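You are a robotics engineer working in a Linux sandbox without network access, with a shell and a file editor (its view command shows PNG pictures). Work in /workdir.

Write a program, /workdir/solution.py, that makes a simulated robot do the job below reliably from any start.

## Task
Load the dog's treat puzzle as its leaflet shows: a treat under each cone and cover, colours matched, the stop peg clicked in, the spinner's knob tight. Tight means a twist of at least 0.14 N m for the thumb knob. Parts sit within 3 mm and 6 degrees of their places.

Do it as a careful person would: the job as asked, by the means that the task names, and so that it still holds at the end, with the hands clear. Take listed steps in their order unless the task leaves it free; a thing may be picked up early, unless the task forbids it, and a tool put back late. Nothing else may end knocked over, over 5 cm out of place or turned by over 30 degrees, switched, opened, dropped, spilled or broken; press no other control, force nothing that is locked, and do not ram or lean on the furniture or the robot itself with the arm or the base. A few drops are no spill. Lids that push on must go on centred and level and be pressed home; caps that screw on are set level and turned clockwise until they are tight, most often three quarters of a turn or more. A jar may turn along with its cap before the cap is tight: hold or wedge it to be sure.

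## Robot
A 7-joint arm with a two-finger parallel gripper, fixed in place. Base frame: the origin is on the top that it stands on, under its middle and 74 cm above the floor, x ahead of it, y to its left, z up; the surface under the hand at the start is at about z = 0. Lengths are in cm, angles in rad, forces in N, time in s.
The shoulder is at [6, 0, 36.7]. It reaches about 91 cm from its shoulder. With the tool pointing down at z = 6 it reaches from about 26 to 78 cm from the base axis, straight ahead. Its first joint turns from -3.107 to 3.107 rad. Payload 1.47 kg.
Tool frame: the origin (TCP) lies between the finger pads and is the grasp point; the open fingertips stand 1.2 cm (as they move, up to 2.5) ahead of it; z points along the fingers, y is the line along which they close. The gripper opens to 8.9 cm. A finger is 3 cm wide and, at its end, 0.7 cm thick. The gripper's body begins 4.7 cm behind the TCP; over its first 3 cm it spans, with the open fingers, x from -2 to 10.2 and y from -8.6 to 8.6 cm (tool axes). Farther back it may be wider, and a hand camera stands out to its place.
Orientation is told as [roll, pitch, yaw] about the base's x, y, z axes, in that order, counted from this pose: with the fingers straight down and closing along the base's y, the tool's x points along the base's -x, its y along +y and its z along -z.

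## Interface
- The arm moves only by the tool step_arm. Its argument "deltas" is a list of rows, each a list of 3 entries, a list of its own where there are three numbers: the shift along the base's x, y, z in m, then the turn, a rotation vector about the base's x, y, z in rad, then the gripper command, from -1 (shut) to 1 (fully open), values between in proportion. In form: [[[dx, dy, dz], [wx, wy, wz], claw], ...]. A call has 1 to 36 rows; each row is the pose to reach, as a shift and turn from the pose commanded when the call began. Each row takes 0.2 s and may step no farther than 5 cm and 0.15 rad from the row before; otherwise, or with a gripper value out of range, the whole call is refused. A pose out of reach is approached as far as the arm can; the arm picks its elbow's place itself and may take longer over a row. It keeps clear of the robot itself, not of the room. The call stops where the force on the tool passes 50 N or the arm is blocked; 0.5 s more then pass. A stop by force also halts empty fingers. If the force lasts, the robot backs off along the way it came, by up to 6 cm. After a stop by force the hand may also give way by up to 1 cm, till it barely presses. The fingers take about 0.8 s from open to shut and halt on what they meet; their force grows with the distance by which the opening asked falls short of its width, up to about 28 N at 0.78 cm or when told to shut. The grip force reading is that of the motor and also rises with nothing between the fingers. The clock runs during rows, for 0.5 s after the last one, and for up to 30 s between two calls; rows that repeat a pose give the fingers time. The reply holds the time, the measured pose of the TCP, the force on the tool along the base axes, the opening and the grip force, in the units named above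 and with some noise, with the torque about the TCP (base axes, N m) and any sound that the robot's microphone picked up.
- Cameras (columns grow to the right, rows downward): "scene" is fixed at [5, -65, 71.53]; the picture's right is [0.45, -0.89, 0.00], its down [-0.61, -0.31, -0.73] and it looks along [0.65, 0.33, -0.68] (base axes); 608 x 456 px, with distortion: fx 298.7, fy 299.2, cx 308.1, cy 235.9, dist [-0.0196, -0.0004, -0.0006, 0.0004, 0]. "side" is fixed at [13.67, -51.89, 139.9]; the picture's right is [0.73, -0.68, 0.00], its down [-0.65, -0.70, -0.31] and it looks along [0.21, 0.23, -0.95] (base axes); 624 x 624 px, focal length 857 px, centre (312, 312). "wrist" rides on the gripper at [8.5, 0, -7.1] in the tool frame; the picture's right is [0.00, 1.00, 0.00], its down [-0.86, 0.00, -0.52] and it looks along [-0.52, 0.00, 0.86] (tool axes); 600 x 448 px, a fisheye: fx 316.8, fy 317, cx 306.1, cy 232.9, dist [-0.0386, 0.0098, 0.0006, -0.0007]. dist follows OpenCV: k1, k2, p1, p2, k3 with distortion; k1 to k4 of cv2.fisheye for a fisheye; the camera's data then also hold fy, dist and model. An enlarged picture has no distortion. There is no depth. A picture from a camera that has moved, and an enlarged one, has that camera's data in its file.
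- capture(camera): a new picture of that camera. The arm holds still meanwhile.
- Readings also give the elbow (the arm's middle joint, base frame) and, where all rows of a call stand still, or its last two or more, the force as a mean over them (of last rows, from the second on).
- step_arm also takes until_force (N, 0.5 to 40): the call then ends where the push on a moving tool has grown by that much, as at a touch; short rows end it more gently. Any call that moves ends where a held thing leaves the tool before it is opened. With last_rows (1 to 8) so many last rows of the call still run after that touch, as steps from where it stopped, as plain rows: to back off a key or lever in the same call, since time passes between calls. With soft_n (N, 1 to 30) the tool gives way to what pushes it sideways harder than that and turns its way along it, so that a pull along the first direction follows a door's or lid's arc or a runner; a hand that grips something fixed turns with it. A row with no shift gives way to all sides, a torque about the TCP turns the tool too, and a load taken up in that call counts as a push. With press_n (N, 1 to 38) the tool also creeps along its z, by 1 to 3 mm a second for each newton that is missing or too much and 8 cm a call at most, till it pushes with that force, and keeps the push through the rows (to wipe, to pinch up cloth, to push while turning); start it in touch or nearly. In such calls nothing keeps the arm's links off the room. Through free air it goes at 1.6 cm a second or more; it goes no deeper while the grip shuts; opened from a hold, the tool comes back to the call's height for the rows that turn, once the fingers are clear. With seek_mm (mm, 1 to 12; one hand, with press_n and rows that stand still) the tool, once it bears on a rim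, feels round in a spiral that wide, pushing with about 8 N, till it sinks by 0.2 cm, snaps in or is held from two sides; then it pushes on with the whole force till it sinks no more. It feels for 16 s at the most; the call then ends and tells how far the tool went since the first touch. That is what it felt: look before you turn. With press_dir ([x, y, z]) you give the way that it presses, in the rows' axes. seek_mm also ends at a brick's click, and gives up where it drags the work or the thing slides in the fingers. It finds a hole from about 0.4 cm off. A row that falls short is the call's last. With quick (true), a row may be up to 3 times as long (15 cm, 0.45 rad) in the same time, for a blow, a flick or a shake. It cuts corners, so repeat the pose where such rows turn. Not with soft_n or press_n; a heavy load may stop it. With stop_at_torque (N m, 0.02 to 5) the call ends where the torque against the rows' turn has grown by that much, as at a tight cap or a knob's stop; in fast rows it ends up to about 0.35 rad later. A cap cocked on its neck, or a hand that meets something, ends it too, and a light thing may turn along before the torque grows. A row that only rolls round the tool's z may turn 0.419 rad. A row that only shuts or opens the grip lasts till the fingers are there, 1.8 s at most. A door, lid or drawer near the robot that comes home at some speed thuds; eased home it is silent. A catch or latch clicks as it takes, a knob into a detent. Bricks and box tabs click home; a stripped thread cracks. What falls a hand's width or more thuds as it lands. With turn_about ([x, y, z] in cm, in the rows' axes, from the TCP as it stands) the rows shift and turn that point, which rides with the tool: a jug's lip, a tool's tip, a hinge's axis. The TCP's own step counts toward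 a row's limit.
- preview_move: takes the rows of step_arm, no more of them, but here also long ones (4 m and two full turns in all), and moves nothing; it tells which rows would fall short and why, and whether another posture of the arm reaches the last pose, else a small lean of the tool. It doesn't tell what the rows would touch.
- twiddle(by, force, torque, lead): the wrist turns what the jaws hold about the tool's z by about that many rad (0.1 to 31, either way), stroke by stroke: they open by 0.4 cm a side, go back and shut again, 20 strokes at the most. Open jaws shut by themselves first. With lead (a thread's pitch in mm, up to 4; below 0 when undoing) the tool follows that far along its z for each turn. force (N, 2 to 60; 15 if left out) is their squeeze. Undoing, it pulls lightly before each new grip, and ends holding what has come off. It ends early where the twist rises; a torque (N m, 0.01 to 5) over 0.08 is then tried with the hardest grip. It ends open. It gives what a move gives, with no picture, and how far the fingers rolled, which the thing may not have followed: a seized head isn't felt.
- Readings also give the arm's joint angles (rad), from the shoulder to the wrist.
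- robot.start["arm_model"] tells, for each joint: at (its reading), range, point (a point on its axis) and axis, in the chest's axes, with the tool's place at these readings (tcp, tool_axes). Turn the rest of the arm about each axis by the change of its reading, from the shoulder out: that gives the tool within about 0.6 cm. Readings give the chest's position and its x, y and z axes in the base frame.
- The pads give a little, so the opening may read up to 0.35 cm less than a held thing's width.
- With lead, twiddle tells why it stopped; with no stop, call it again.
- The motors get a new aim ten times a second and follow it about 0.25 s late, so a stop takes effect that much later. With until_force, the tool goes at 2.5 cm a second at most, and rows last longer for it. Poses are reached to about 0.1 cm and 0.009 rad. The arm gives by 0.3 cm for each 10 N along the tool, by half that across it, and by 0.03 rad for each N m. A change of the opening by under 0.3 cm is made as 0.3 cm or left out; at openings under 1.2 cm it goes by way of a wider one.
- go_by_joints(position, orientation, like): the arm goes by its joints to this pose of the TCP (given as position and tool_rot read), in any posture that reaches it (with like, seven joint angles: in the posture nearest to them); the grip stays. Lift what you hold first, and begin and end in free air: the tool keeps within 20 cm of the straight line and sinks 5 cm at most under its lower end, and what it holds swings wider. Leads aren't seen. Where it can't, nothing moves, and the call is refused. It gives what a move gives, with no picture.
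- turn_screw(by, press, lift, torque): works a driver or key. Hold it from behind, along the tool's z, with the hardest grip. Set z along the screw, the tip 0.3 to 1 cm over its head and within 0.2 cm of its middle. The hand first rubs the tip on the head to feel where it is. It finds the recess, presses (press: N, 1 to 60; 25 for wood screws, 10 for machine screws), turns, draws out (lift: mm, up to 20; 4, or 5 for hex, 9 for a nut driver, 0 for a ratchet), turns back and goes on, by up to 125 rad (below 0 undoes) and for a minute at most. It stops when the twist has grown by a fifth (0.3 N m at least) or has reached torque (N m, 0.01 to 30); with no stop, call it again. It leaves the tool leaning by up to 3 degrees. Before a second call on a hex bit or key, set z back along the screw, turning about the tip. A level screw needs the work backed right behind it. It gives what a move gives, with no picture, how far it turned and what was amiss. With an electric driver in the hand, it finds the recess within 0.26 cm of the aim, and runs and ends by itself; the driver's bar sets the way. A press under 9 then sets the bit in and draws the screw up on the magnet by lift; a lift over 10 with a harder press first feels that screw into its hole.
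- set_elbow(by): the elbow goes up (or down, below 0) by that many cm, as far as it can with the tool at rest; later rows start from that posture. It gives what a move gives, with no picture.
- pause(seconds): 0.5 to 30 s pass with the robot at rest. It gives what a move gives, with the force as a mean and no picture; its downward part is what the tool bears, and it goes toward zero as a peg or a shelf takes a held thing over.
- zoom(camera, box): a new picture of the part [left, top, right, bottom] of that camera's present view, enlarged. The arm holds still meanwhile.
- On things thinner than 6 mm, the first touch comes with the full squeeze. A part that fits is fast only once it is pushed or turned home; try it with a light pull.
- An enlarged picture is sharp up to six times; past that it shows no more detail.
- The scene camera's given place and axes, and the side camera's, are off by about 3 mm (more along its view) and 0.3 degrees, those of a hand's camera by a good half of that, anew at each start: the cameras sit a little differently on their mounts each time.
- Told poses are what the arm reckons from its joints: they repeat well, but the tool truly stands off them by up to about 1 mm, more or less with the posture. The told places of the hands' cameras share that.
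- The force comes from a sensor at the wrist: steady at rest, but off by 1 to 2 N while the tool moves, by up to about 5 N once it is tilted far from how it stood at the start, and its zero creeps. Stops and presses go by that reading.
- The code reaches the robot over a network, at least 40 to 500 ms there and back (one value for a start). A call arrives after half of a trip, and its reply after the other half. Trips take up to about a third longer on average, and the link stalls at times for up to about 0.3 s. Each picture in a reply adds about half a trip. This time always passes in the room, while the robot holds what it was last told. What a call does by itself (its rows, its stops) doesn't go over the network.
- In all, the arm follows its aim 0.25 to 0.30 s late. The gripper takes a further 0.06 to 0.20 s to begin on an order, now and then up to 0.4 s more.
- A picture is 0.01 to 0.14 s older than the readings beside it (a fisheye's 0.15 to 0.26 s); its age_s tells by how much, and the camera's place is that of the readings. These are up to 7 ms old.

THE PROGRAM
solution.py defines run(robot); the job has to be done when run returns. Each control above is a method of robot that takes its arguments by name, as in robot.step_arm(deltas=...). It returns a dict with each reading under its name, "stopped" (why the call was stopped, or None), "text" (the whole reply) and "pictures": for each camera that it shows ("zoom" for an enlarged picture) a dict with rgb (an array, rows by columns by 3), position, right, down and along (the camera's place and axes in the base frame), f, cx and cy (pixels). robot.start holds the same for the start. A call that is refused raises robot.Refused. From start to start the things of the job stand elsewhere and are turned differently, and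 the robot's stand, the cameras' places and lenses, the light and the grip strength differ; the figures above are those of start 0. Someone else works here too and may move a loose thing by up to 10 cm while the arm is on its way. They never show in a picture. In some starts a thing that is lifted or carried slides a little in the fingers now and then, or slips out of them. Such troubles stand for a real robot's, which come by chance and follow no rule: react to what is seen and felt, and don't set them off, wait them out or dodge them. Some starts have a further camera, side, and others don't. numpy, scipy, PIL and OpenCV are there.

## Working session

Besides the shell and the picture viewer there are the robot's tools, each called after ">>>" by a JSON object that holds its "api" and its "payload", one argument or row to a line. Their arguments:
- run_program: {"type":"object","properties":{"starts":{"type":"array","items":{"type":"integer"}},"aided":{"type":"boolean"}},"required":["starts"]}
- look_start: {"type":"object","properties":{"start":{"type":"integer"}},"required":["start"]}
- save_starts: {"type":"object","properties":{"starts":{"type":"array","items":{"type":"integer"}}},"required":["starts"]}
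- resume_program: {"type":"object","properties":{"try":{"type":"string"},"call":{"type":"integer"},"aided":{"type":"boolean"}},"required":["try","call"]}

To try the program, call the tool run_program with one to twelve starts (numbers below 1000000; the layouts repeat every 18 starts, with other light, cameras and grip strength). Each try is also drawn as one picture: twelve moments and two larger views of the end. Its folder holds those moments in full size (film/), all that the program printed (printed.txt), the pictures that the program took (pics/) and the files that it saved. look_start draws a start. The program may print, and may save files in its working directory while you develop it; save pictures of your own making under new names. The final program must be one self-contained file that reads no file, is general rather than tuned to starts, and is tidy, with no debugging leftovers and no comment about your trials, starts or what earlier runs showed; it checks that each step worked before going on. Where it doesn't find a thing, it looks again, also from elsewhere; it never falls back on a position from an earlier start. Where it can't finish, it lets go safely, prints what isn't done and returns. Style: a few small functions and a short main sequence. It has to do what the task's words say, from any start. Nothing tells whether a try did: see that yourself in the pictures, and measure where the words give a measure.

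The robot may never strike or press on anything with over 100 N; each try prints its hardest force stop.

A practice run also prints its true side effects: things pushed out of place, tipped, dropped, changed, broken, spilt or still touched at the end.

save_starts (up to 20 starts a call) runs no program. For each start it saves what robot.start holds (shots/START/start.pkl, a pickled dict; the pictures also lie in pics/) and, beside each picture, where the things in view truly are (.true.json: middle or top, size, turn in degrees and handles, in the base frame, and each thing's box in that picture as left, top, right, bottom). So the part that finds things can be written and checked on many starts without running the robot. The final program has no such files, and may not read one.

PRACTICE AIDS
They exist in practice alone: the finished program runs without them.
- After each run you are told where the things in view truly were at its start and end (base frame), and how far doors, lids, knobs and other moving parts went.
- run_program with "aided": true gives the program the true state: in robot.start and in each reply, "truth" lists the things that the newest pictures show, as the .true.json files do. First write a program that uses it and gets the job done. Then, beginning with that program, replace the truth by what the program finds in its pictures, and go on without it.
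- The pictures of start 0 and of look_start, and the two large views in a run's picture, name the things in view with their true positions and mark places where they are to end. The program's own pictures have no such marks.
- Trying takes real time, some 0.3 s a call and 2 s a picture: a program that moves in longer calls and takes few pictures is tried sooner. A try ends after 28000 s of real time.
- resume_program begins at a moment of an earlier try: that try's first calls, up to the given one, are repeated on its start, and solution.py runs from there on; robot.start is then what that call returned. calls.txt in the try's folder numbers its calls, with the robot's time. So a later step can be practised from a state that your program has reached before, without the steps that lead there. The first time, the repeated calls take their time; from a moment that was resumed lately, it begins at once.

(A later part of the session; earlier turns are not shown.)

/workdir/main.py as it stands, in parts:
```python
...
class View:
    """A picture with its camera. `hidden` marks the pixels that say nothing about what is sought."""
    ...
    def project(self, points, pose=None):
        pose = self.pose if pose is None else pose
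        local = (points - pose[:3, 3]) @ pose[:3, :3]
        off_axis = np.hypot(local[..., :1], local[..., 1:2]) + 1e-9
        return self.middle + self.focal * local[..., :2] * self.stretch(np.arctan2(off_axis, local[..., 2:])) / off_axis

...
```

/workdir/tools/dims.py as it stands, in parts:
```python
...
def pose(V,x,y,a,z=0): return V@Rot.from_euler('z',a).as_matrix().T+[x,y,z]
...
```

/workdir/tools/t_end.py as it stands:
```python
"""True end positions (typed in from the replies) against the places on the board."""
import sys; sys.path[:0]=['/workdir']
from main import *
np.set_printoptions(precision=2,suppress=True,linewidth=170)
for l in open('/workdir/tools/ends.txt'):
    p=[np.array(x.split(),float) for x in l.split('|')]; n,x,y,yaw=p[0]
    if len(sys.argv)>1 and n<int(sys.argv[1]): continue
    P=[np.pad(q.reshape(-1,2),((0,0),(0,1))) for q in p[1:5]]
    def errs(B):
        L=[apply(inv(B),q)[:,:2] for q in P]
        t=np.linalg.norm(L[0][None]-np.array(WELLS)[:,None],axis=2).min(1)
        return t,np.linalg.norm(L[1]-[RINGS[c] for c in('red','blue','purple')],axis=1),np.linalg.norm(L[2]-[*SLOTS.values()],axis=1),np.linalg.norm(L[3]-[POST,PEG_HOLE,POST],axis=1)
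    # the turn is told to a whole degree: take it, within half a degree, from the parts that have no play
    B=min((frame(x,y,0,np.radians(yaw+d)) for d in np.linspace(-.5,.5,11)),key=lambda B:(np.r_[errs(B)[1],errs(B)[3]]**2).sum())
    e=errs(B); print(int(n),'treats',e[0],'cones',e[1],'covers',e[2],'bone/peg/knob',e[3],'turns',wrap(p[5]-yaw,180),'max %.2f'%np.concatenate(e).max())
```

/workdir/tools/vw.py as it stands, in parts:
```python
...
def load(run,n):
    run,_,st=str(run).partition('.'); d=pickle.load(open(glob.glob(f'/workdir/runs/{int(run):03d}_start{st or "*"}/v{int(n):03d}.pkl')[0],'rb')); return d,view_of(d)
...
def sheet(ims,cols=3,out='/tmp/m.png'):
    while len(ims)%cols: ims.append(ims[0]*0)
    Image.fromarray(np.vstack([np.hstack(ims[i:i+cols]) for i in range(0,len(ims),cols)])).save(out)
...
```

View /workdir/runs/050_start100/film.png

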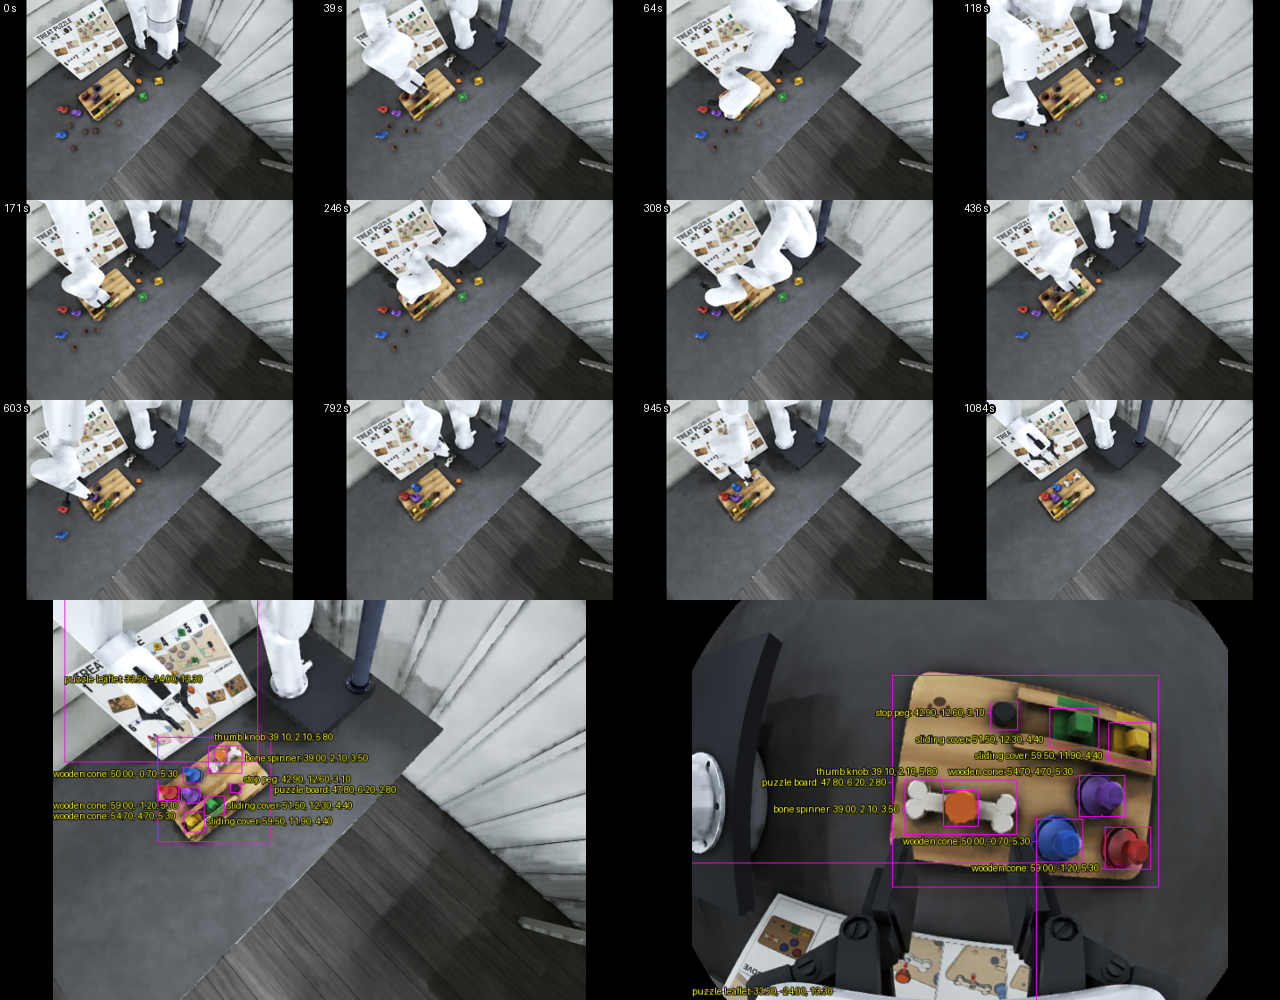

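>>> {"api": "run_program", "payload": {
  "starts": [106,107,108,109,110,111]
}}

```text
start 106: the program ran to its end; ended at 4449 s after 1259 calls; force stops 0; side effects: none; picture: runs/051_start106/film.png
truly, at the start (base frame, cm): puzzle board middle [26.1, 21.1, 2.8], turned -78.0 degrees; liver treat middle [18.0, 43.6, 0.8], turned -51.0 degrees; liver treat middle [8.6, 48.1, 0.8], turned -86.0 degrees; liver treat middle [14.5, 58.3, 0.8], turned -21.0 degrees; liver treat middle [25.6, 43.4, 0.8], turned 21.0 degrees; liver treat middle [20.6, 51.2, 0.8], turned 43.0 degrees; wooden cone middle [42.1, 49.5, 2.6], turned -112.0 degrees; wooden cone middle [29.1, 60.5, 2.6], turned -114.0 degrees; wooden cone middle [32.4, 47.6, 2.6], turned -76.0 degrees; sliding cover middle [18.4, -12.4, 1.7], turned -105.0 degrees; sliding cover middle [21.2, -3.6, 1.7], turned -93.0 degrees; bone spinner middle [35.5, -9.5, 0.8], turned -89.0 degrees; stop peg middle [31.9, -0.3, 1.6], turned -81.0 degrees; thumb knob middle [29.3, -11.6, 1.4], turned -86.0 degrees
truly, at the end (base frame, cm): puzzle board middle [26.1, 21.1, 2.8], turned -78.0 degrees; liver treat middle [25.8, 28.3, 1.7], turned -66.0 degrees; liver treat middle [32.2, 25.0, 1.7], turned -127.0 degrees; liver treat middle [30.3, 33.8, 1.7], turned -43.0 degrees; liver treat middle [17.6, 31.0, 1.7], turned -42.0 degrees; liver treat middle [19.3, 23.2, 1.7], turned -22.0 degrees; wooden cone middle [42.1, 49.5, 2.6], turned -112.0 degrees; wooden cone middle [29.1, 60.5, 2.6], turned -114.0 degrees; wooden cone middle [32.4, 47.6, 2.6], turned -76.0 degrees; sliding cover middle [10.4, -9.0, 1.7], turned -106.0 degrees; sliding cover middle [21.2, -3.6, 1.7], turned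 -93.0 degrees; bone spinner middle [35.5, -9.5, 0.8], turned -89.0 degrees; stop peg middle [31.9, -0.3, 1.6], turned -81.0 degrees; thumb knob middle [29.3, -11.6, 1.4], turned -86.0 degrees; puzzle leaflet middle [53.8, 11.9, 13.3], turned -89.0 degrees
Trouble: the arm did not get to its goal.
Trouble: the arm did not get to its goal.
Trouble: the arm did not get to its goal.
Trouble: the arm did not get to its goal.
Trouble: the yellow cover could not be picked up.
Trouble: the yellow cover could not be picked up.
Trouble: the yellow cover could not be picked up.
Not done: yellow cover, green cover, stop peg, purple cone, blue cone, red cone, spinner, thumb knob.

start 107: the program ran to its end; ended at 914 s after 324 calls; force stops 0; side effects: none; picture: runs/051_start107/film.png
truly, at the start (base frame, cm): puzzle board middle [52.6, -19.4, 2.8], turned -46.0 degrees; liver treat middle [31.7, -6.4, 0.8], turned -53.0 degrees; liver treat middle [25.2, -14.0, 0.8], turned -11.0 degrees; liver treat middle [22.5, -8.4, 0.8], turned 9.0 degrees; liver treat middle [46.6, 1.5, 0.8], turned 52.0 degrees; liver treat middle [30.2, 8.0, 0.8], turned 130.0 degrees; wooden cone middle [51.0, 7.6, 2.6], turned -40.0 degrees; wooden cone middle [37.5, 14.4, 2.6], turned -19.0 degrees; wooden cone middle [40.3, 4.3, 2.6], turned -37.0 degrees; sliding cover middle [67.7, -50.1, 1.7], turned -16.0 degrees; sliding cover middle [50.8, -41.4, 1.7], turned -57.0 degrees; bone spinner middle [82.1, -24.8, 0.8], turned -68.0 degrees; stop peg middle [65.9, -37.2, 1.6], turned -26.0 degrees; thumb knob middle [77.9, -37.1, 1.4], turned -44.0 degrees
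truly, at the end (base frame, cm): puzzle board middle [59.1, -16.6, 2.8], turned -46.0 degrees; liver treat middle [52.2, -18.4, 1.7], turned 6.0 degrees; liver treat middle [55.1, -10.7, 1.7], turned 18.0 degrees; liver treat middle [56.1, -3.8, 1.7], turned 31.0 degrees; liver treat middle [46.6, -12.6, 1.7], turned 169.0 degrees; liver treat middle [62.2, -10.1, 1.7], turned 99.0 degrees; wooden cone middle [56.0, -3.6, 5.3], turned -38.0 degrees; wooden cone middle [62.2, -10.1, 5.3], turned -65.0 degrees; wooden cone middle [55.1, -10.7, 5.3], turned -68.0 degrees; sliding cover middle [46.7, -12.6, 4.4], turned -46.0 degrees; sliding cover middle [52.2, -18.4, 4.4], turned -46.0 degrees; bone spinner middle [68.2, -19.7, 3.5], turned -45.0 degrees; stop peg middle [58.2, -24.7, 3.1], turned -42.0 degrees; thumb knob middle [68.2, -19.7, 5.8], turned 43.0 degrees; puzzle leaflet middle [67.9, 12.3, 13.3], turned -41.0 degrees

start 108: the program ran to its end; ended at 976 s after 347 calls; force stops 0; side effects: none; picture: runs/051_start108/film.png
truly, at the start (base frame, cm): puzzle board middle [48.7, -16.6, 2.8], turned -46.0 degrees; liver treat middle [30.3, -19.6, 0.8], turned -22.0 degrees; liver treat middle [28.5, -3.8, 0.8], turned -25.0 degrees; liver treat middle [22.3, 5.9, 0.8], turned 1.0 degrees; liver treat middle [36.8, 0.7, 0.8], turned 63.0 degrees; liver treat middle [32.2, 5.4, 0.8], turned 131.0 degrees; wooden cone middle [37.1, 11.0, 2.6], turned -55.0 degrees; wooden cone middle [32.3, 17.6, 2.6], turned -78.0 degrees; wooden cone middle [40.8, 4.8, 2.6], turned -50.0 degrees; sliding cover middle [54.6, -43.7, 1.7], turned -18.0 degrees; sliding cover middle [63.3, -33.7, 1.7], turned -31.0 degrees; bone spinner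 middle [83.3, -23.4, 0.8], turned -54.0 degrees; stop peg middle [72.2, -33.1, 1.6], turned -61.0 degrees; thumb knob middle [78.1, -31.0, 1.4], turned -77.0 degrees; puzzle leaflet middle [62.8, 9.8, 13.3], turned -53.0 degrees
truly, at the end (base frame, cm): puzzle board middle [48.6, -16.7, 2.8], turned -46.0 degrees; liver treat middle [45.4, -3.8, 1.7], turned 23.0 degrees; liver treat middle [36.1, -12.7, 1.7], turned 35.0 degrees; liver treat middle [41.8, -18.4, 1.7], turned 39.0 degrees; liver treat middle [51.8, -10.1, 1.7], turned 19.0 degrees; liver treat middle [44.6, -10.7, 1.7], turned 109.0 degrees; wooden cone middle [45.4, -3.7, 5.3], turned -75.0 degrees; wooden cone middle [51.8, -10.1, 5.3], turned -127.0 degrees; wooden cone middle [44.6, -10.8, 5.3], turned -72.0 degrees; sliding cover middle [36.3, -12.9, 4.4], turned -45.0 degrees; sliding cover middle [41.8, -18.5, 4.4], turned -45.0 degrees; bone spinner middle [57.8, -19.6, 3.5], turned -45.0 degrees; stop peg middle [47.8, -24.7, 3.1], turned -77.0 degrees; thumb knob middle [57.8, -19.6, 5.8], turned -158.0 degrees; puzzle leaflet middle [62.8, 9.8, 13.3], turned -53.0 degrees

start 109: the program ran to its end; ended at 910 s after 383 calls; force stops 0; side effects: none; picture: runs/051_start109/film.png
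truly, at the start (base frame, cm): puzzle board middle [21.6, -42.6, 2.8], turned -97.0 degrees; liver treat middle [3.1, -30.0, 0.8], turned -83.0 degrees; liver treat middle [7.5, -19.2, 0.8], turned -70.0 degrees; liver treat middle [20.7, -4.5, 0.8], turned -6.0 degrees; liver treat middle [14.1, -20.3, 0.8], turned 31.0 degrees; liver treat middle [22.5, -18.7, 0.8], turned 35.0 degrees; wooden cone middle [39.1, -15.5, 2.6], turned -104.0 degrees; wooden cone middle [26.5, -7.8, 2.6], turned -106.0 degrees; wooden cone middle [31.3, -19.4, 2.6], turned -64.0 degrees; sliding cover middle [5.7, -77.4, 1.7], turned -103.0 degrees; sliding cover middle [2.8, -62.1, 1.7], turned -98.0 degrees; bone spinner middle [31.2, -68.0, 0.8], turned -74.0 degrees; stop peg middle [24.1, -68.1, 1.6], turned -75.0 degrees; thumb knob middle [15.8, -75.8, 1.4], turned -108.0 degrees
truly, at the end (base frame, cm): puzzle board middle [21.6, -42.6, 2.8], turned -97.0 degrees; liver treat middle [29.8, -32.0, 1.7], turned -41.0 degrees; liver treat middle [28.5, -40.9, 1.7], turned -52.0 degrees; liver treat middle [15.9, -38.2, 1.7], turned -1.0 degrees; liver treat middle [23.5, -35.8, 1.7], turned 33.0 degrees; liver treat middle [16.8, -30.4, 1.7], turned 72.0 degrees; wooden cone middle [29.7, -31.9, 5.3], turned -134.0 degrees; wooden cone middle [28.7, -40.8, 5.3], turned -154.0 degrees; wooden cone middle [23.7, -35.8, 5.3], turned -90.0 degrees; sliding cover middle [16.7, -30.4, 4.4], turned -97.0 degrees; sliding cover middle [15.9, -38.5, 4.4], turned -96.0 degrees; bone spinner middle [25.2, -51.6, 3.5], turned -96.0 degrees; stop peg middle [14.9, -47.1, 3.1], turned -1.0 degrees; thumb knob middle [25.1, -51.6, 5.8], turned -54.0 degrees; puzzle leaflet middle [50.2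, -53.5, 13.3], turned -92.0 degrees

start 110: the program ran to its end; ended at 811 s after 354 calls; force stops 0; side effects: none; picture: runs/051_start110/film.png
truly, at the start (base frame, cm): puzzle board middle [48.4, 21.4, 2.8], turned 11.0 degrees; liver treat middle [26.9, 17.3, 0.8], turned 11.0 degrees; liver treat middle [21.9, 18.3, 0.8], turned 57.0 degrees; liver treat middle [15.3, 22.4, 0.8], turned 95.0 degrees; liver treat middle [26.8, 26.6, 0.8], turned 109.0 degrees; liver treat middle [15.9, 28.0, 0.8], turned 149.0 degrees; wooden cone middle [16.8, 37.9, 2.6], turned 11.0 degrees; wooden cone middle [7.8, 33.8, 2.6], turned -14.0 degrees; wooden cone middle [24.7, 34.0, 2.6], turned -16.0 degrees; sliding cover middle [82.7, 10.5, 1.7], turned -23.0 degrees; sliding cover middle [71.0, 18.2, 1.7], turned 11.0 degrees; bone spinner middle [75.7, 34.5, 0.8], turned -1.0 degrees; stop peg middle [71.2, 25.2, 1.6], turned 1.0 degrees; thumb knob middle [76.4, 27.6, 1.4], turned 13.0 degrees
truly, at the end (base frame, cm): puzzle board middle [48.4, 21.4, 2.8], turned 11.0 degrees; liver treat middle [41.2, 21.3, 1.7], turned 5.0 degrees; liver treat middle [46.2, 14.7, 1.7], turned 158.0 degrees; liver treat middle [35.9, 26.0, 1.7], turned 107.0 degrees; liver treat middle [38.3, 13.2, 1.7], turned 149.0 degrees; liver treat middle [44.7, 27.7, 1.7], turned 101.0 degrees; wooden cone middle [35.8, 26.0, 5.3], turned -29.0 degrees; wooden cone middle [44.6, 27.6, 5.3], turned -64.0 degrees; wooden cone middle [41.2, 21.3, 5.3], turned -47.0 degrees; sliding cover middle [38.3, 13.2, 4.4], turned 11.0 degrees; sliding cover middle [46.2, 14.7, 4.4], turned 11.0 degrees; bone spinner middle [55.9, 27.4, 3.5], turned 8.0 degrees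; stop peg middle [54.6, 16.3, 3.1], turned 81.0 degrees; thumb knob middle [55.9, 27.4, 5.8], turned 128.0 degrees; puzzle leaflet middle [53.9, 51.7, 13.3], turned -8.0 degrees

start 111: the program ran to its end; ended at 867 s after 360 calls; force stops 0; side effects: none; picture: runs/051_start111/film.png
truly, at the start (base frame, cm): puzzle board middle [52.9, -16.3, 2.8], turned -42.0 degrees; liver treat middle [29.9, -19.1, 0.8], turned -34.0 degrees; liver treat middle [25.4, -4.3, 0.8], turned -26.0 degrees; liver treat middle [24.4, -16.1, 0.8], turned 13.0 degrees; liver treat middle [27.8, -11.0, 0.8], turned 40.0 degrees; liver treat middle [34.9, -5.6, 0.8], turned 90.0 degrees; wooden cone middle [32.9, 14.1, 2.6], turned -45.0 degrees; wooden cone middle [35.6, 21.1, 2.6], turned -30.0 degrees; wooden cone middle [43.2, 9.5, 2.6], turned -43.0 degrees; sliding cover middle [57.9, -45.8, 1.7], turned -81.0 degrees; sliding cover middle [64.5, -37.1, 1.7], turned -66.0 degrees; bone spinner middle [81.6, -27.1, 0.8], turned -28.0 degrees; stop peg middle [70.1, -27.2, 1.6], turned -15.0 degrees; thumb knob middle [70.6, -43.4, 1.4], turned -82.0 degrees
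truly, at the end (base frame, cm): puzzle board middle [52.8, -16.3, 2.8], turned -42.0 degrees; liver treat middle [40.1, -13.3, 1.7], turned 59.0 degrees; liver treat middle [46.1, -18.6, 1.7], turned 20.0 degrees; liver treat middle [55.6, -9.6, 1.7], turned 43.0 degrees; liver treat middle [48.8, -3.7, 1.7], turned 59.0 degrees; liver treat middle [48.4, -10.8, 1.7], turned 97.0 degrees; wooden cone middle [49.0, -3.6, 5.3], turned -76.0 degrees; wooden cone middle [55.6, -9.7, 5.3], turned -74.0 degrees; wooden cone middle [48.5, -10.8, 5.3], turned -67.0 degrees; sliding cover middle [40.2, -13.1, 4.4], turned -42.0 degrees; sliding cover middle [46.1, -18.5, 4.4], turned -42.0 degrees; bone spinner middle [62.2, -18.8, 3.5], turned -42.0 degrees; stop peg middle [52.5, -24.4, 3.1], turned 59.0 degrees; thumb knob middle [62.2, -18.8, 5.8], turned 46.0 degrees; puzzle leaflet middle [80.8, -4.0, 13.3], turned -44.0 degrees
```

```bash
cd /workdir
cat >> tools/ends.txt <<'E'
107 59.1 -16.6 -46 | 52.2 -18.4 55.1 -10.7 56.1 -3.8 46.6 -12.6 62.2 -10.1 | 56.0 -3.6 62.2 -10.1 55.1 -10.7 | 46.7 -12.6 52.2 -18.4 | 68.2 -19.7 58.2 -24.7 68.2 -19.7 | -46 -46 -45
108 48.6 -16.7 -46 | 45.4 -3.8 36.1 -12.7 41.8 -18.4 51.8 -10.1 44.6 -10.7 | 45.4 -3.7 51.8 -10.1 44.6 -10.8 | 36.3 -12.9 41.8 -18.5 | 57.8 -19.6 47.8 -24.7 57.8 -19.6 | -45 -45 -45
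109 21.6 -42.6 -97 | 29.8 -32.0 28.5 -40.9 15.9 -38.2 23.5 -35.8 16.8 -30.4 | 29.7 -31.9 28.7 -40.8 23.7 -35.8 | 16.7 -30.4 15.9 -38.5 | 25.2 -51.6 14.9 -47.1 25.1 -51.6 | -97 -96 -96
110 48.4 21.4 11 | 41.2 21.3 46.2 14.7 35.9 26.0 38.3 13.2 44.7 27.7 | 35.8 26.0 44.6 27.6 41.2 21.3 | 38.3 13.2 46.2 14.7 | 55.9 27.4 54.6 16.3 55.9 27.4 | 11 11 8
111 52.8 -16.3 -42 | 40.1 -13.3 46.1 -18.6 55.6 -9.6 48.8 -3.7 48.4 -10.8 | 49.0 -3.6 55.6 -9.7 48.5 -10.8 | 40.2 -13.1 46.1 -18.5 | 62.2 -18.8 52.5 -24.4 62.2 -18.8 | -42 -42 -42
E
python3 tools/t_end.py 107; sed -n '95,175p' runs/051_start106/calls.txt | awk '{printf "%s:%s:%s ",$1,$2,$4}'; ls runs/051_start106/pics | wc -l; ls runs/051_start106/pics | grep png | head -70 | tr '\n' ' '
```

```text
107 treats [0.08 0.05 0.03 0.09 0.21] cones [0.07 0.09 0.03] covers [0.04 0.05] bone/peg/knob [0.07 0.06 0.07] turns [0. 0. 1.] max 0.21
108 treats [0.12 0.16 0.16 0.11 0.08] cones [0.03 0.11 0.07] covers [0.19 0.09] bone/peg/knob [0.05 0.05 0.05] turns [1. 1. 1.] max 0.19
109 treats [0.09 0.23 0.09 0.14 0.15] cones [0.06 0.11 0.12] covers [0.08 0.1 ] bone/peg/knob [0.1  0.06 0.05] turns [0. 1. 1.] max 0.23
110 treats [0.06 0.1  0.1  0.08 0.08] cones [0.07 0.08 0.1 ] covers [0.06 0.1 ] bone/peg/knob [0.02 0.07 0.02] turns [ 0.  0. -3.] max 0.10
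111 treats [0.2  0.12 0.12 0.05 0.22] cones [0.12 0.11 0.12] covers [0.07 0.07] bone/peg/knob [0.12 0.06 0.12] turns [0. 0. 0.] max 0.22
95:227.6:step_arm 96:229.2:step_arm 97:230.7:step_arm 98:232.8:step_arm 99:234.4:step_arm 100:236.4:step_arm 101:240.9:step_arm 102:241.2:capture 103:246.9:step_arm 104:247.3:capture 105:251.0:step_arm 106:251.4:capture 107:265.3:step_arm 108:268.4:step_arm 109:272.3:step_arm 110:277.9:step_arm 111:279.4:step_arm 112:280.7:step_arm 113:281.9:set_elbow 114:283.1:step_arm 115:291.4:step_arm 116:293.3:step_arm 117:294.7:go_by_joints 118:300.2:step_arm 119:304.2:step_arm 120:306.1:step_arm 121:308.3:step_arm 122:308.7:capture 123:311.8:step_arm 124:312.2:capture 125:314.6:step_arm 126:315.0:capture 127:331.5:step_arm 128:333.8:step_arm 129:337.7:step_arm 130:343.2:step_arm 131:344.5:step_arm 132:345.8:step_arm 133:347.0:set_elbow 134:348.2:step_arm 135:356.5:step_arm 136:357.9:step_arm 137:359.1:go_by_joints 138:364.6:step_arm 139:368.3:step_arm 140:370.5:step_arm 141:372.7:step_arm 142:373.1:capture 143:376.2:step_arm 144:376.5:capture 145:379.0:step_arm 146:379.4:capture 147:394.7:step_arm 148:397.2:step_arm 149:401.1:step_arm 150:406.6:step_arm 151:407.8:step_arm 152:409.0:step_arm 153:410.2:set_elbow 154:411.5:step_arm 155:420.8:step_arm 156:422.0:go_by_joints 157:428.6:step_arm 158:431.7:step_arm 159:438.1:step_arm 160:441.6:step_arm 161:442.8:go_by_joints 162:449.4:step_arm 163:452.5:step_arm 164:454.2:step_arm 165:459.8:step_arm 166:465.1:step_arm 167:466.2:step_arm 168:466.6:capture 169:468.5:step_arm 170:468.9:capture 171:470.7:set_elbow 172:473.9:step_arm 173:479.9:go_by_joints 174:483.4:step_arm 175:483.8:capture 542
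000_scene.png 000_side.png 000_wrist.png 004_wrist.png 006_wrist.png 010_wrist.png 013_wrist.png 015_wrist.png 018_wrist.png 022_wrist.png 030_wrist.png 038_wrist.png 042_wrist.png 051_wrist.png 060_wrist.png 064_wrist.png 071_wrist.png 079_wrist.png 083_wrist.png 090_wrist.png 097_wrist.png 1000_wrist.png 1006_wrist.png 1012_wrist.png 1014_wrist.png 101_wrist.png 1024_wrist.png 1030_wrist.png 1032_wrist.png 1036_wrist.png 1038_wrist.png 1040_wrist.png 1048_wrist.png 1054_wrist.png 1056_wrist.png 1065_wrist.png 1071_wrist.png 1073_wrist.png 1078_wrist.png 1080_wrist.png 1082_wrist.png 108_wrist.png 1090_wrist.png 1096_wrist.png 1098_wrist.png 1107_wrist.png 1113_wrist.png 1115_wrist.png 1119_wrist.png 1122_wrist.png 1124_wrist.png 1133_wrist.png 1139_wrist.png 1141_wrist.png 1150_wrist.png 1156_wrist.png 1158_wrist.png 1162_wrist.png 1165_wrist.png 1167_wrist.png 116_wrist.png 1175_wrist.png 1181_wrist.png 1184_wrist.png 1194_wrist.png 119_wrist.png 1200_wrist.png 1202_wrist.png 1206_wrist.png 1209_wrist.png 
```

View /workdir/runs/051_start106/film.png

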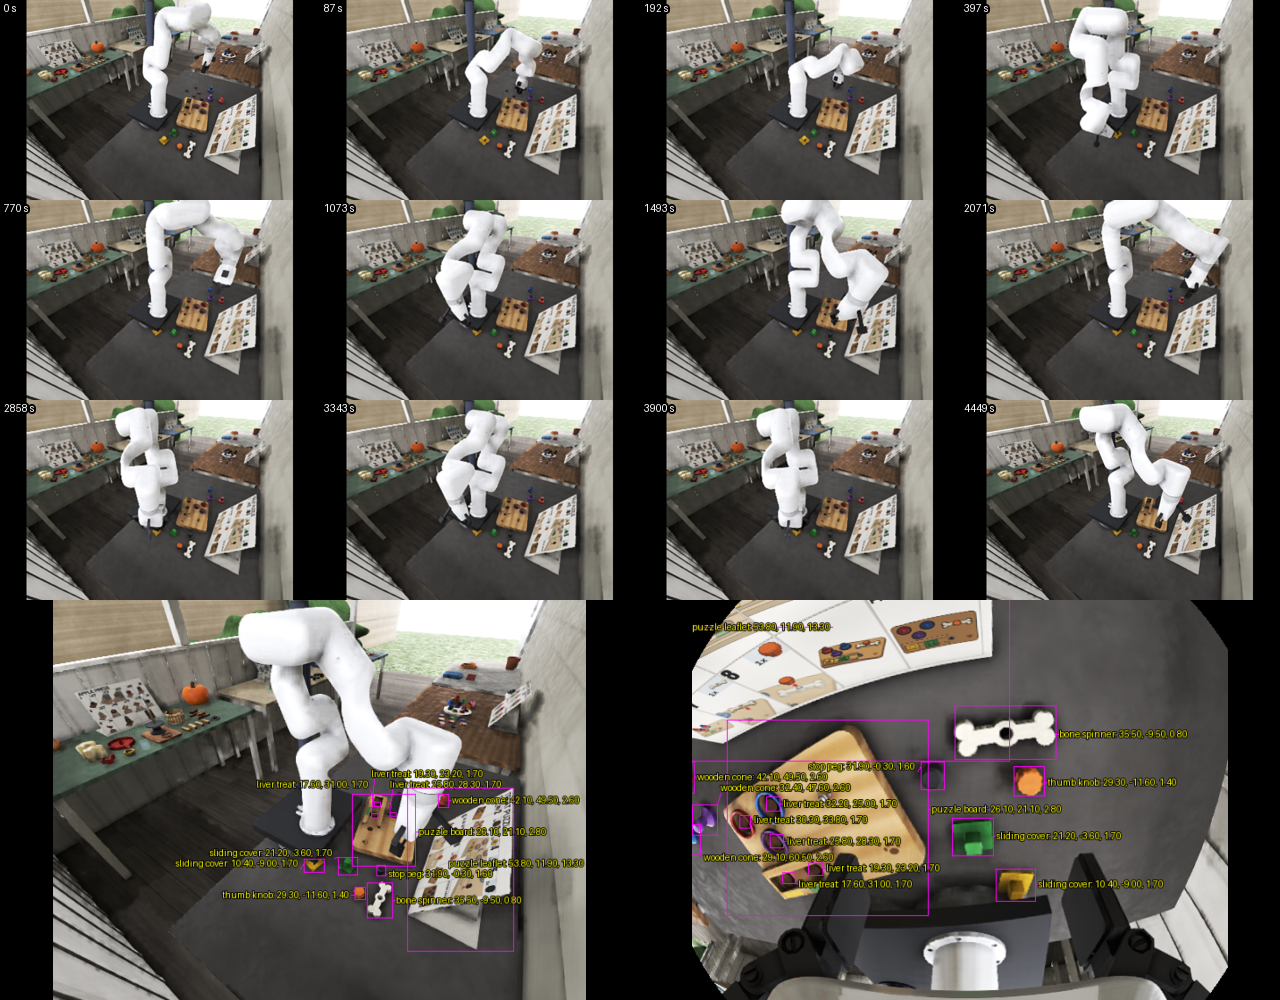

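```bash
cd /workdir && python3 - <<'E'
import glob,numpy as np,cv2
from PIL import Image
fs=[f'runs/051_start106/pics/{n:03d}_wrist.png' for n in (97,101,108,116,119)]
import os,re
allf=sorted(glob.glob('runs/051_start106/pics/*_wrist.png'),key=lambda f:int(re.search(r'(\d+)_wrist',f)[1]))
sel=[f for f in allf if 90<=int(re.search(r'(\d+)_wrist',f)[1])<=175][:12]
ims=[]
for f in sel:
    im=np.array(Image.open(f).convert('RGB')); im=cv2.resize((255*(im/255)**.7).astype(np.uint8),(450,336)); cv2.putText(im,os.path.basename(f)[:4],(5,20),0,.6,(255,255,0),2); ims.append(im)
while len(ims)%3: ims.append(ims[0]*0)
Image.fromarray(np.vstack([np.hstack(ims[i:i+3]) for i in range(0,len(ims),3)])).save('/tmp/m106.png')
E
```

```text
(no output)
```

View /tmp/m106.png

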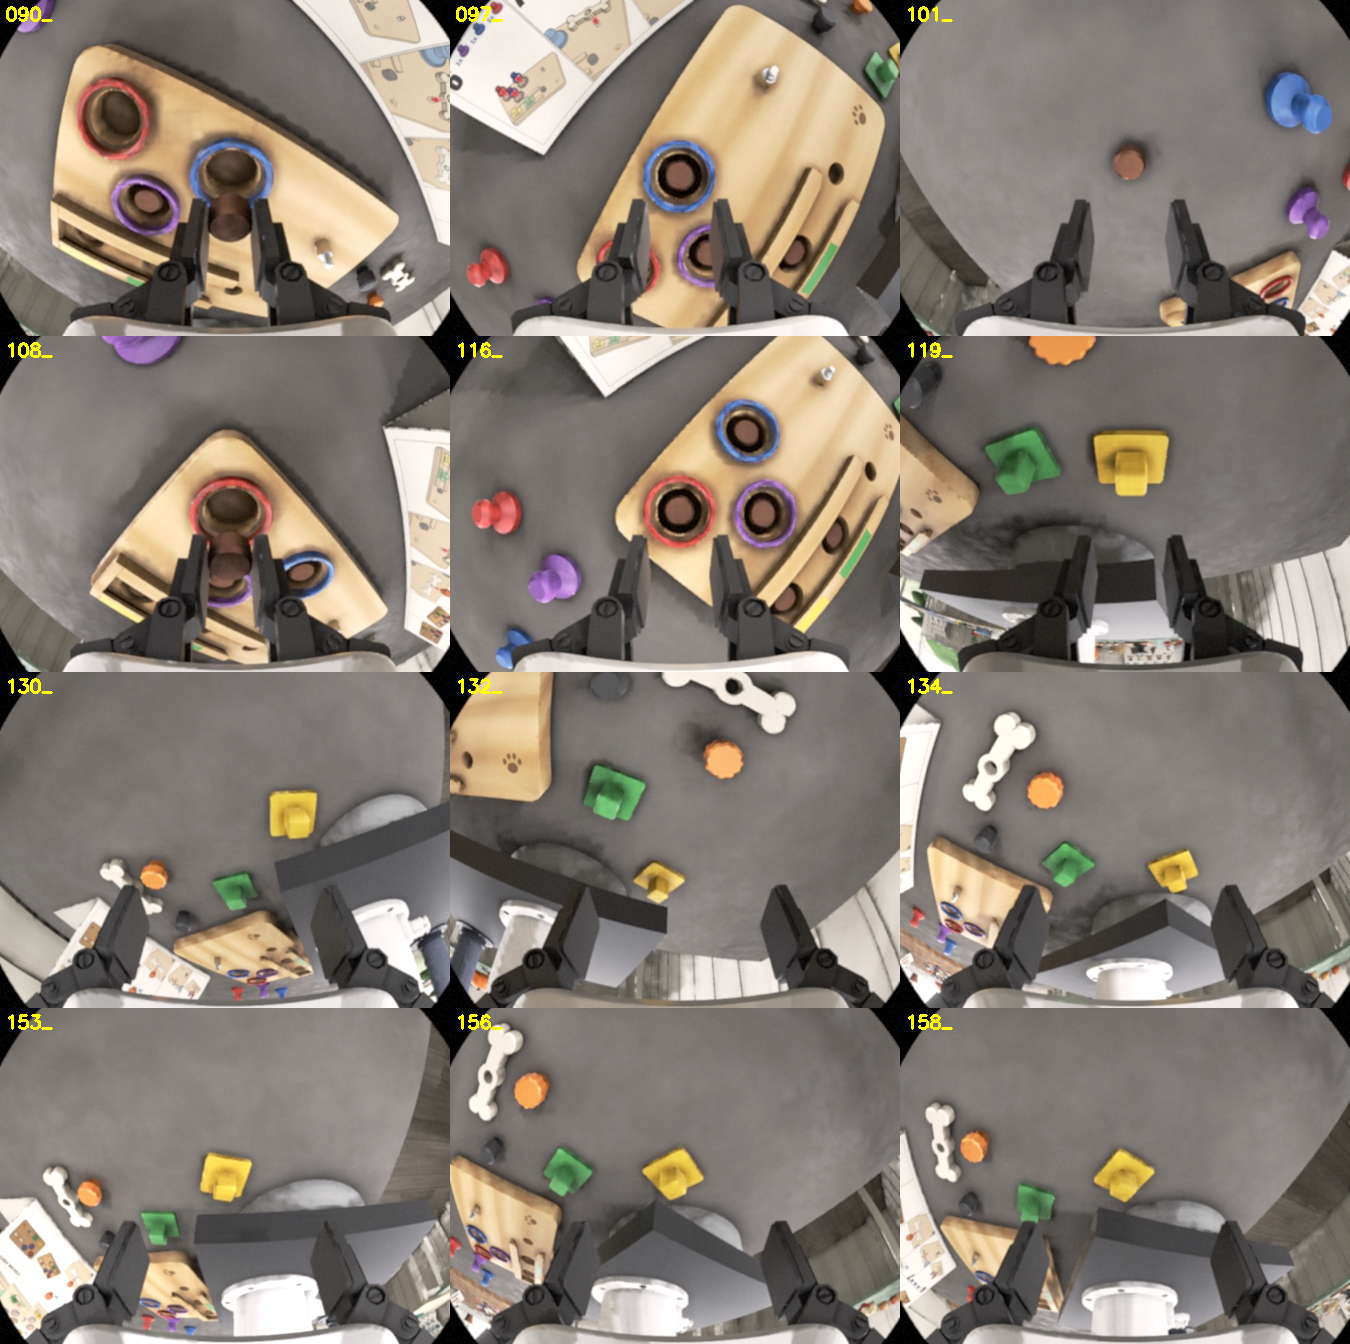

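```bash
cd /workdir && export PYTHONPATH=tools:$PYTHONPATH && cat > tools/t_stand.py <<'E'
from vw import *
import json
def pic(run,n,cam='wrist'):
    f=f'/workdir/runs/{run}/pics/{n:03d}_{cam}'; j=json.load(open(f+'.json')); j['rgb']=np.array(Image.open(f+'.png').convert('RGB')); return j
if __name__=='__main__':
    ims=[]
    for n in (119,130,134,153):
        p=pic('051_start106',n); v=View(p); im=cv2.resize((255*(p['rgb']/255)**.6).astype(np.uint8),None,fx=1.2,fy=1.2,interpolation=cv2.INTER_CUBIC)
        def dots(P,c):
            P=P[(P-v.pose[:3,3])@v.pose[:3,2]>2]
            for q in v.project(P)*1.2: cv2.circle(im,tuple(np.rint(q).astype(int)),0,c,-1)
        C=np.array([[-13.6,-13.2],[14,-13.2],[14,21.2],[-13.6,21.2],[-13.6,-13.2]]); E=np.vstack([np.linspace(a,b,80) for a,b in zip(C,C[1:])])
        for z in (7,10): dots(np.column_stack([E,np.full(len(E),z)]),(0,255,0))
        A=np.linspace(0,6.28,150)
        for r,c in ((12,(255,0,0)),(9,(0,255,255))): dots(np.column_stack([r*np.cos(A),r*np.sin(A),0*A]),c)
        ims.append(im)
    sheet(ims,2,'/tmp/stand.png')
E
python3 tools/t_stand.py
```

```text
(no output)
```

View /tmp/stand.png

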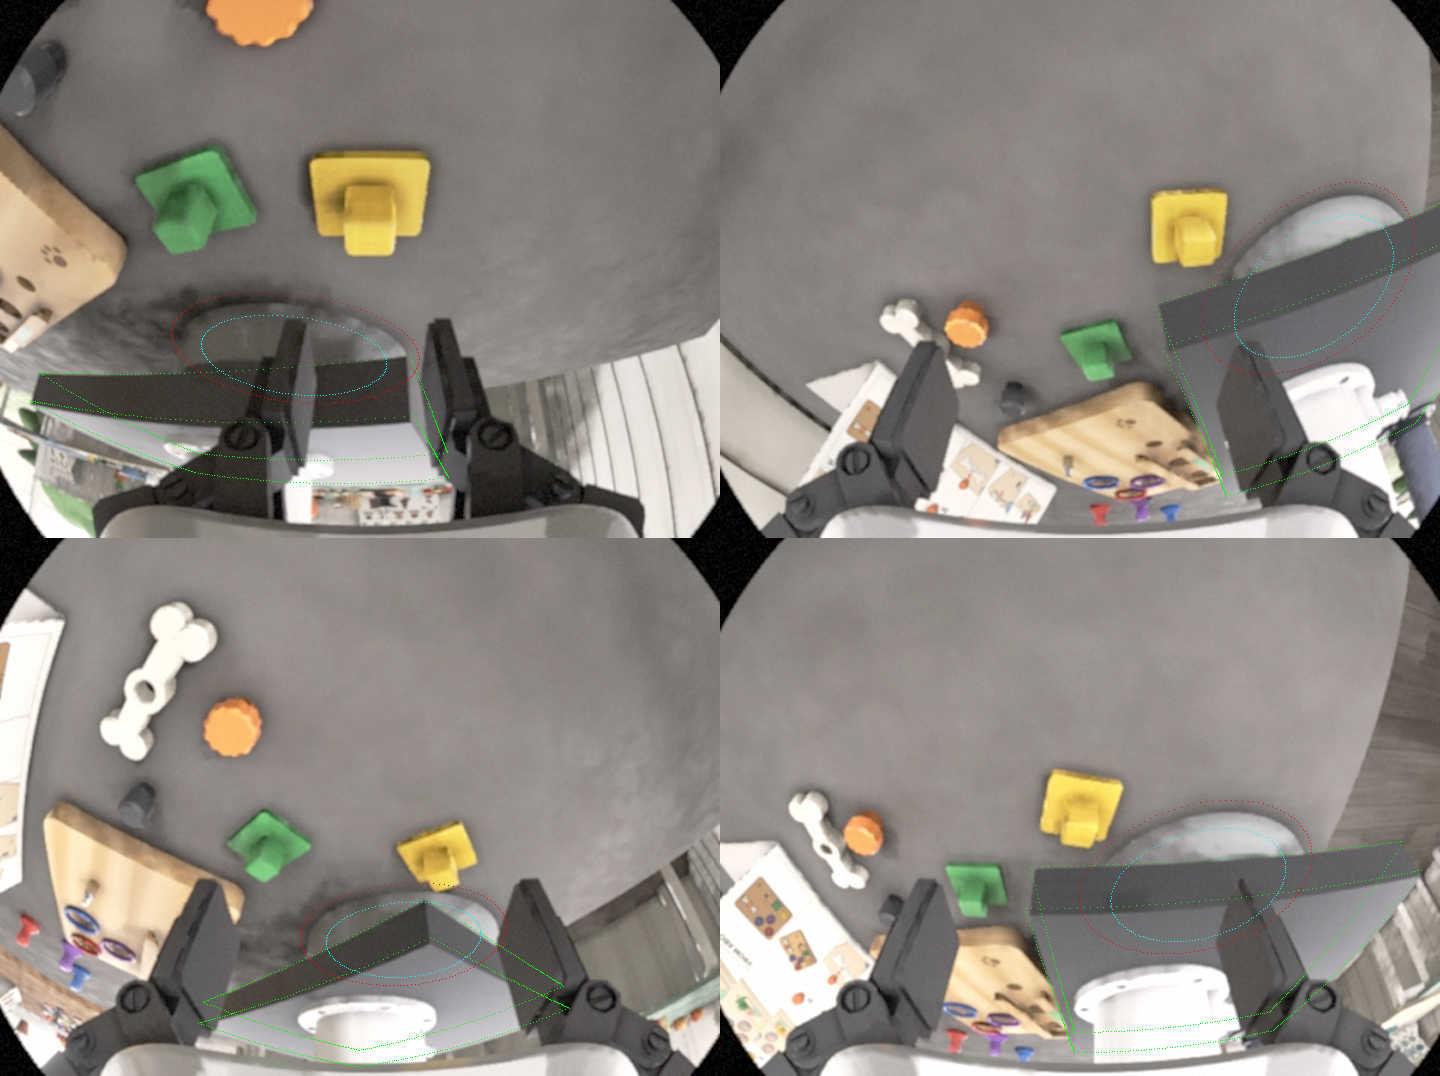

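```bash
cd /workdir && export PYTHONPATH=tools:$PYTHONPATH; cat tools/t_moved.py; python3 tools/t_moved.py 019 02 03 04 2>&1 | tail -40; cat tools/t_routes.sh; ls tools; cat tools/lay.py | head -30
```

```text
import sys,glob,pickle,numpy as np,re
for d in sorted(sum((glob.glob(f'/workdir/runs/{r}*') for r in sys.argv[1:]),[])):
    last=None; L=open(d+'/log.txt').read().split('\n')
    for f in sorted(glob.glob(d+'/v*.pkl')):
        n=int(f[-7:-4]); b=[t for t in pickle.load(open(f,'rb'))['truth'] or [] if 'board' in t['name']]
        if not b: continue
        p=np.array(b[0]['centre'][:2]+[b[0]['yaw']])
        if last is not None and (np.hypot(*(p-last[1])[:2])>.15 or abs(p-last[1])[2]>1):
            ev=[re.sub(r'\(n.*','',l)[:50] for l in L if (m:=re.match(r'\[(\d+)\] (measure|grip|lower|insert|touch|poke)',l)) and last[0]<=int(m[1])<=n]
            print(d[-11:],last[0],n,(p-last[1]).round(1),ev[-3:])
        last=n,p
/024_start3 18 23 [-0.2  0.  -1. ] []
026_start13 13 16 [-5.5  2.7  2. ] ['[16] measure: treat  ']
026_start14 158 168 [ 2.  17.1 27. ] ['[158] measure: yellow cover  ', '[161] grip: yellow cover True gap 2.2 f 24.9 r29 p']
026_start14 176 186 [0.2 1.1 5. ] ['[176] measure: yellow cover  ', '[179] grip: yellow cover True gap 2.36 f 27.6 r39 ']
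026_start14 193 203 [-0.8  0.1 -3. ] ['[193] measure: yellow cover  ', '[196] grip: yellow cover True gap 2.33 f 26.6 r39 ']
026_start16 166 176 [-4.3 25.4 40. ] ['[166] measure: yellow cover  ', '[169] grip: yellow cover True gap 2.33 f 26.9 r33 ']
026_start16 184 194 [-0.4  0.9  1. ] ['[184] measure: yellow cover  ', '[187] grip: yellow cover True gap 2.23 f 24.8 r48 ']
029_start12 295 305 [-0.7  0.2  0. ] ['[297] lower: 0.97 (tool z 8.3)', '[305] measure: thumb knob  ']
029_start14 197 214 [ 0.2 -0.2  1. ] ['[199] lower: 1.08 (tool z 5.8)', '[214] measure: stop peg  ']
029_start14 287 296 [-0.2 -0.1  0. ] ['[289] lower: 0.75 (tool z 8.3)', '[296] measure: thumb knob  ']
030_start11 306 316 [-0.2 -0.1  0. ] ['[308] lower: 0.73 (tool z 8.3)', '[316] measure: thumb knob  ']
030_start13 13 16 [ 7.3 -0.9  1. ] ['[16] measure: treat  ']
033_start16 276 284 [-0.1 -0.4 -1. ] ['[278] lower: 1.37 (tool z 5.8)', '[284] measure: spinner  ']
033_start17 14 18 [5.5 4.2 2. ] ['[18] measure: treat  ']
/034_start3 463 474 [-0.4 -0.4 -2. ] ['[465] lower: 0.97 (tool z 8.3)', '[474] measure: thumb knob  ']
/034_start4 568 575 [-0.3  0.  -1. ] ['[570] lower: 1.43 (tool z 5.8)', '[575] measure: spinner  ']
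/034_start4 596 607 [-0.2  0.   0. ] ['[598] lower: 0.98 (tool z 8.3)', '[607] measure: thumb knob  ']
/036_start5 52 71 [ 0.  -0.3  0. ] ['[54] lower: 0.96 (tool z 5.7)', '[71] measure: stop peg  ']
043_start10 100 1 [ 0.  -0.2  1. ] []
043_start10 16 104 [ 0.   0.2 -1. ] ['[96] lower: -0.06 (tool z 6.5)', '[100] measure: treat  ', '[104] measure: yellow cover  ']
043_start10 759 773 [ 0.  -0.2  1. ] ['[761] lower: 0.73 (tool z 8.3)', '[766] insert: IN at [-0.06 -0.04  0.73]', '[773] measure: thumb knob  ']
/043_start6 39 49 [-0.6 -0.4  1. ] ['[40] grip: treat True gap 2.39 f 5.2 r19 psi -0.1 ', '[49] measure: treat  ']
/043_start6 49 105 [ 0.6  0.4 -1. ] ['[101] measure: treat  ', '[103] measure: treat  ', '[105] measure: treat  ']
/043_start6 105 51 [-0.6 -0.4  1. ] []
/043_start6 79 108 [ 0.6  0.4 -1. ] ['[103] measure: treat  ', '[105] measure: treat  ', '[108] measure: treat  ']
/043_start6 108 83 [-0.6 -0.4  1. ] []
/043_start6 138 114 [ 0.6  0.4 -1. ] []
/043_start6 114 140 [-0.6 -0.4  1. ] ['[120] measure: treat  ', '[126] poke: POKE from [52.12 -5.21  4.25] by [-2.7', '[140] poke: POKE from [51.74 -5.02  4.25] by [-2.7']
/043_start6 198 120 [ 0.6  0.4 -1. ] []
/043_start6 120 202 [-0.6 -0.4  1. ] ['[191] grip: treat True gap 2.44 f 4.5 r61 psi -0.1', '[196] lower: -0.02 (tool z 6.5)', '[200] measure: treat  ']
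/043_start6 231 130 [ 0.6  0.4 -1. ] []
044_start14 580 603 [-0.3 -0.1 -1. ] ['[582] lower: 1.04 (tool z 8.2)', '[595] insert: IN at [-0.11 -0.11  0.91]', '[603] measure: thumb knob  ']
047_start27 14 17 [ 1.1 -2.8  1. ] ['[17] measure: treat  ']
047_start29 333 354 [-0.2  0.   1. ] ['[335] lower: 1.09 (tool z 8.2)', '[347] insert: IN at [-0.14  0.01  0.75]', '[354] measure: thumb knob  ']
047_start32 282 305 [-0.2 -0.1 -1. ] ['[284] lower: 0.76 (tool z 8.3)', '[297] insert: IN at [-0.08 -0.06  0.75]', '[305] measure: thumb knob  ']
047_start34 320 342 [-0.4 -0.2 -1. ] ['[322] lower: 1.13 (tool z 8.3)', '[335] insert: IN at [-0.15 -0.25  0.81]', '[342] measure: thumb knob  ']
048_start45 317 338 [-0.5  0.3 -1. ] ['[319] lower: 1.12 (tool z 8.3)', '[330] insert: IN at [-0.16  0.15  0.86]', '[338] measure: thumb knob  ']
048_start46 304 326 [-0.1 -0.2  1. ] ['[306] lower: 1.09 (tool z 8.2)', '[319] insert: IN at [-0.2  -0.    0.78]', '[326] measure: thumb knob  ']
048_start50 277 315 [-1.4 -0.2 -5. ] ['[295] lower: 1.21 (tool z 8.3)', '[308] insert: IN at [-0.65 -0.28  0.88]', '[315] measure: thumb knob  ']
048_start52 338 353 [-0.3 -0.3 -1. ] ['[340] lower: 1.05 (tool z 8.2)', '[346] insert: IN at [ 0.   -0.13  0.76]', '[353] measure: thumb knob  ']
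cd /workdir; export OMP_NUM_THREADS=1; (python3 tools/t_route.py 0 1 2 3 4 5 6 7 8 > /tmp/a.txt 2>&1 &  python3 tools/t_route.py 9 10 11 12 13 14 15 16 17 > /tmp/b.txt 2>&1; wait); cat /tmp/a.txt /tmp/b.txt | sed -E 's/\] [a-z]{3}:.*REGROUP/] R/'
cam.py
d_insp.py
dims.py
ed.py
ends.txt
kin.py
last.sh
lay.py
leaflets.json
lg.sh
mont.py
odd.sh
rs.sh
sm.sh
t_any.py
t_bias.py
t_bias2.py
t_bias3.py
t_bias4.py
t_bias5.py
t_bias6.py
t_bias7.py
t_bias8.py
t_cock.py
t_col.py
t_end.py
t_final.py
t_fit.py
t_insp.py
t_moved.py
t_odd.py
t_peg.py
t_plan.py
t_route.py
t_routes.sh
t_stand.py
t_sv.py
t_tre.py
t_treat.sh
t_vis.py
vw.py
why.py
import json,pickle,numpy as np
def truth(i):
    d={}
    for j,c in [(j,c) for j in (i,) for c in ('scene','side','wrist')]:
        try: t=json.load(open(f'/workdir/shots/{j}/pics/000_{c}.true.json'))
        except: continue
        for x in t['things']: d[(x['name'],tuple(x['centre']))]=x
    T=list(d.values())
    if not any('leaflet' in t['name'] for t in T):
        L=json.load(open('/workdir/tools/leaflets.json')).get(str(i%18))
        if L: T.append(dict(name='puzzle leaflet',centre=L[:2]+[13.3],yaw=L[2]))
    return T
if __name__=='__main__':
  for i in range(18):
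    T=truth(i); s=pickle.load(open(f'/workdir/shots/{i}/start.pkl','rb'))
    b=[t for t in T if t['name']=='puzzle board'][0]
    a=np.radians(b['yaw']); R=np.array([[np.cos(a),np.sin(a)],[-np.sin(a),np.cos(a)]])
    print(i,'n',len(T),'board',b['centre'],b['yaw'],'robot in board',np.round(R@-np.array(b['centre'][:2])),'tcp',s['position'],s['tool_rot'],'chest',s['chest position'], 'sh',s['arm_model']['point'][1])
    out=[]
    for t in sorted(T,key=lambda t:t['name']):
        if t is b: continue
        p=np.array(t['centre'][:2]); q=R@(p-b['centre'][:2])
        out.append(f"{t['name'].split()[-1]}({q[0]:.0f},{q[1]:.0f},{t['yaw']-b['yaw']:.0f})r{np.hypot(p[0]-6,p[1]):.0f}" if t['name'].split()[-1] in('cover','spinner','leaflet') else f"{t['name'].split()[-1]}({q[0]:.0f},{q[1]:.0f})r{np.hypot(p[0]-6,p[1]):.0f}")
    print('    ',' '.join(out))
```

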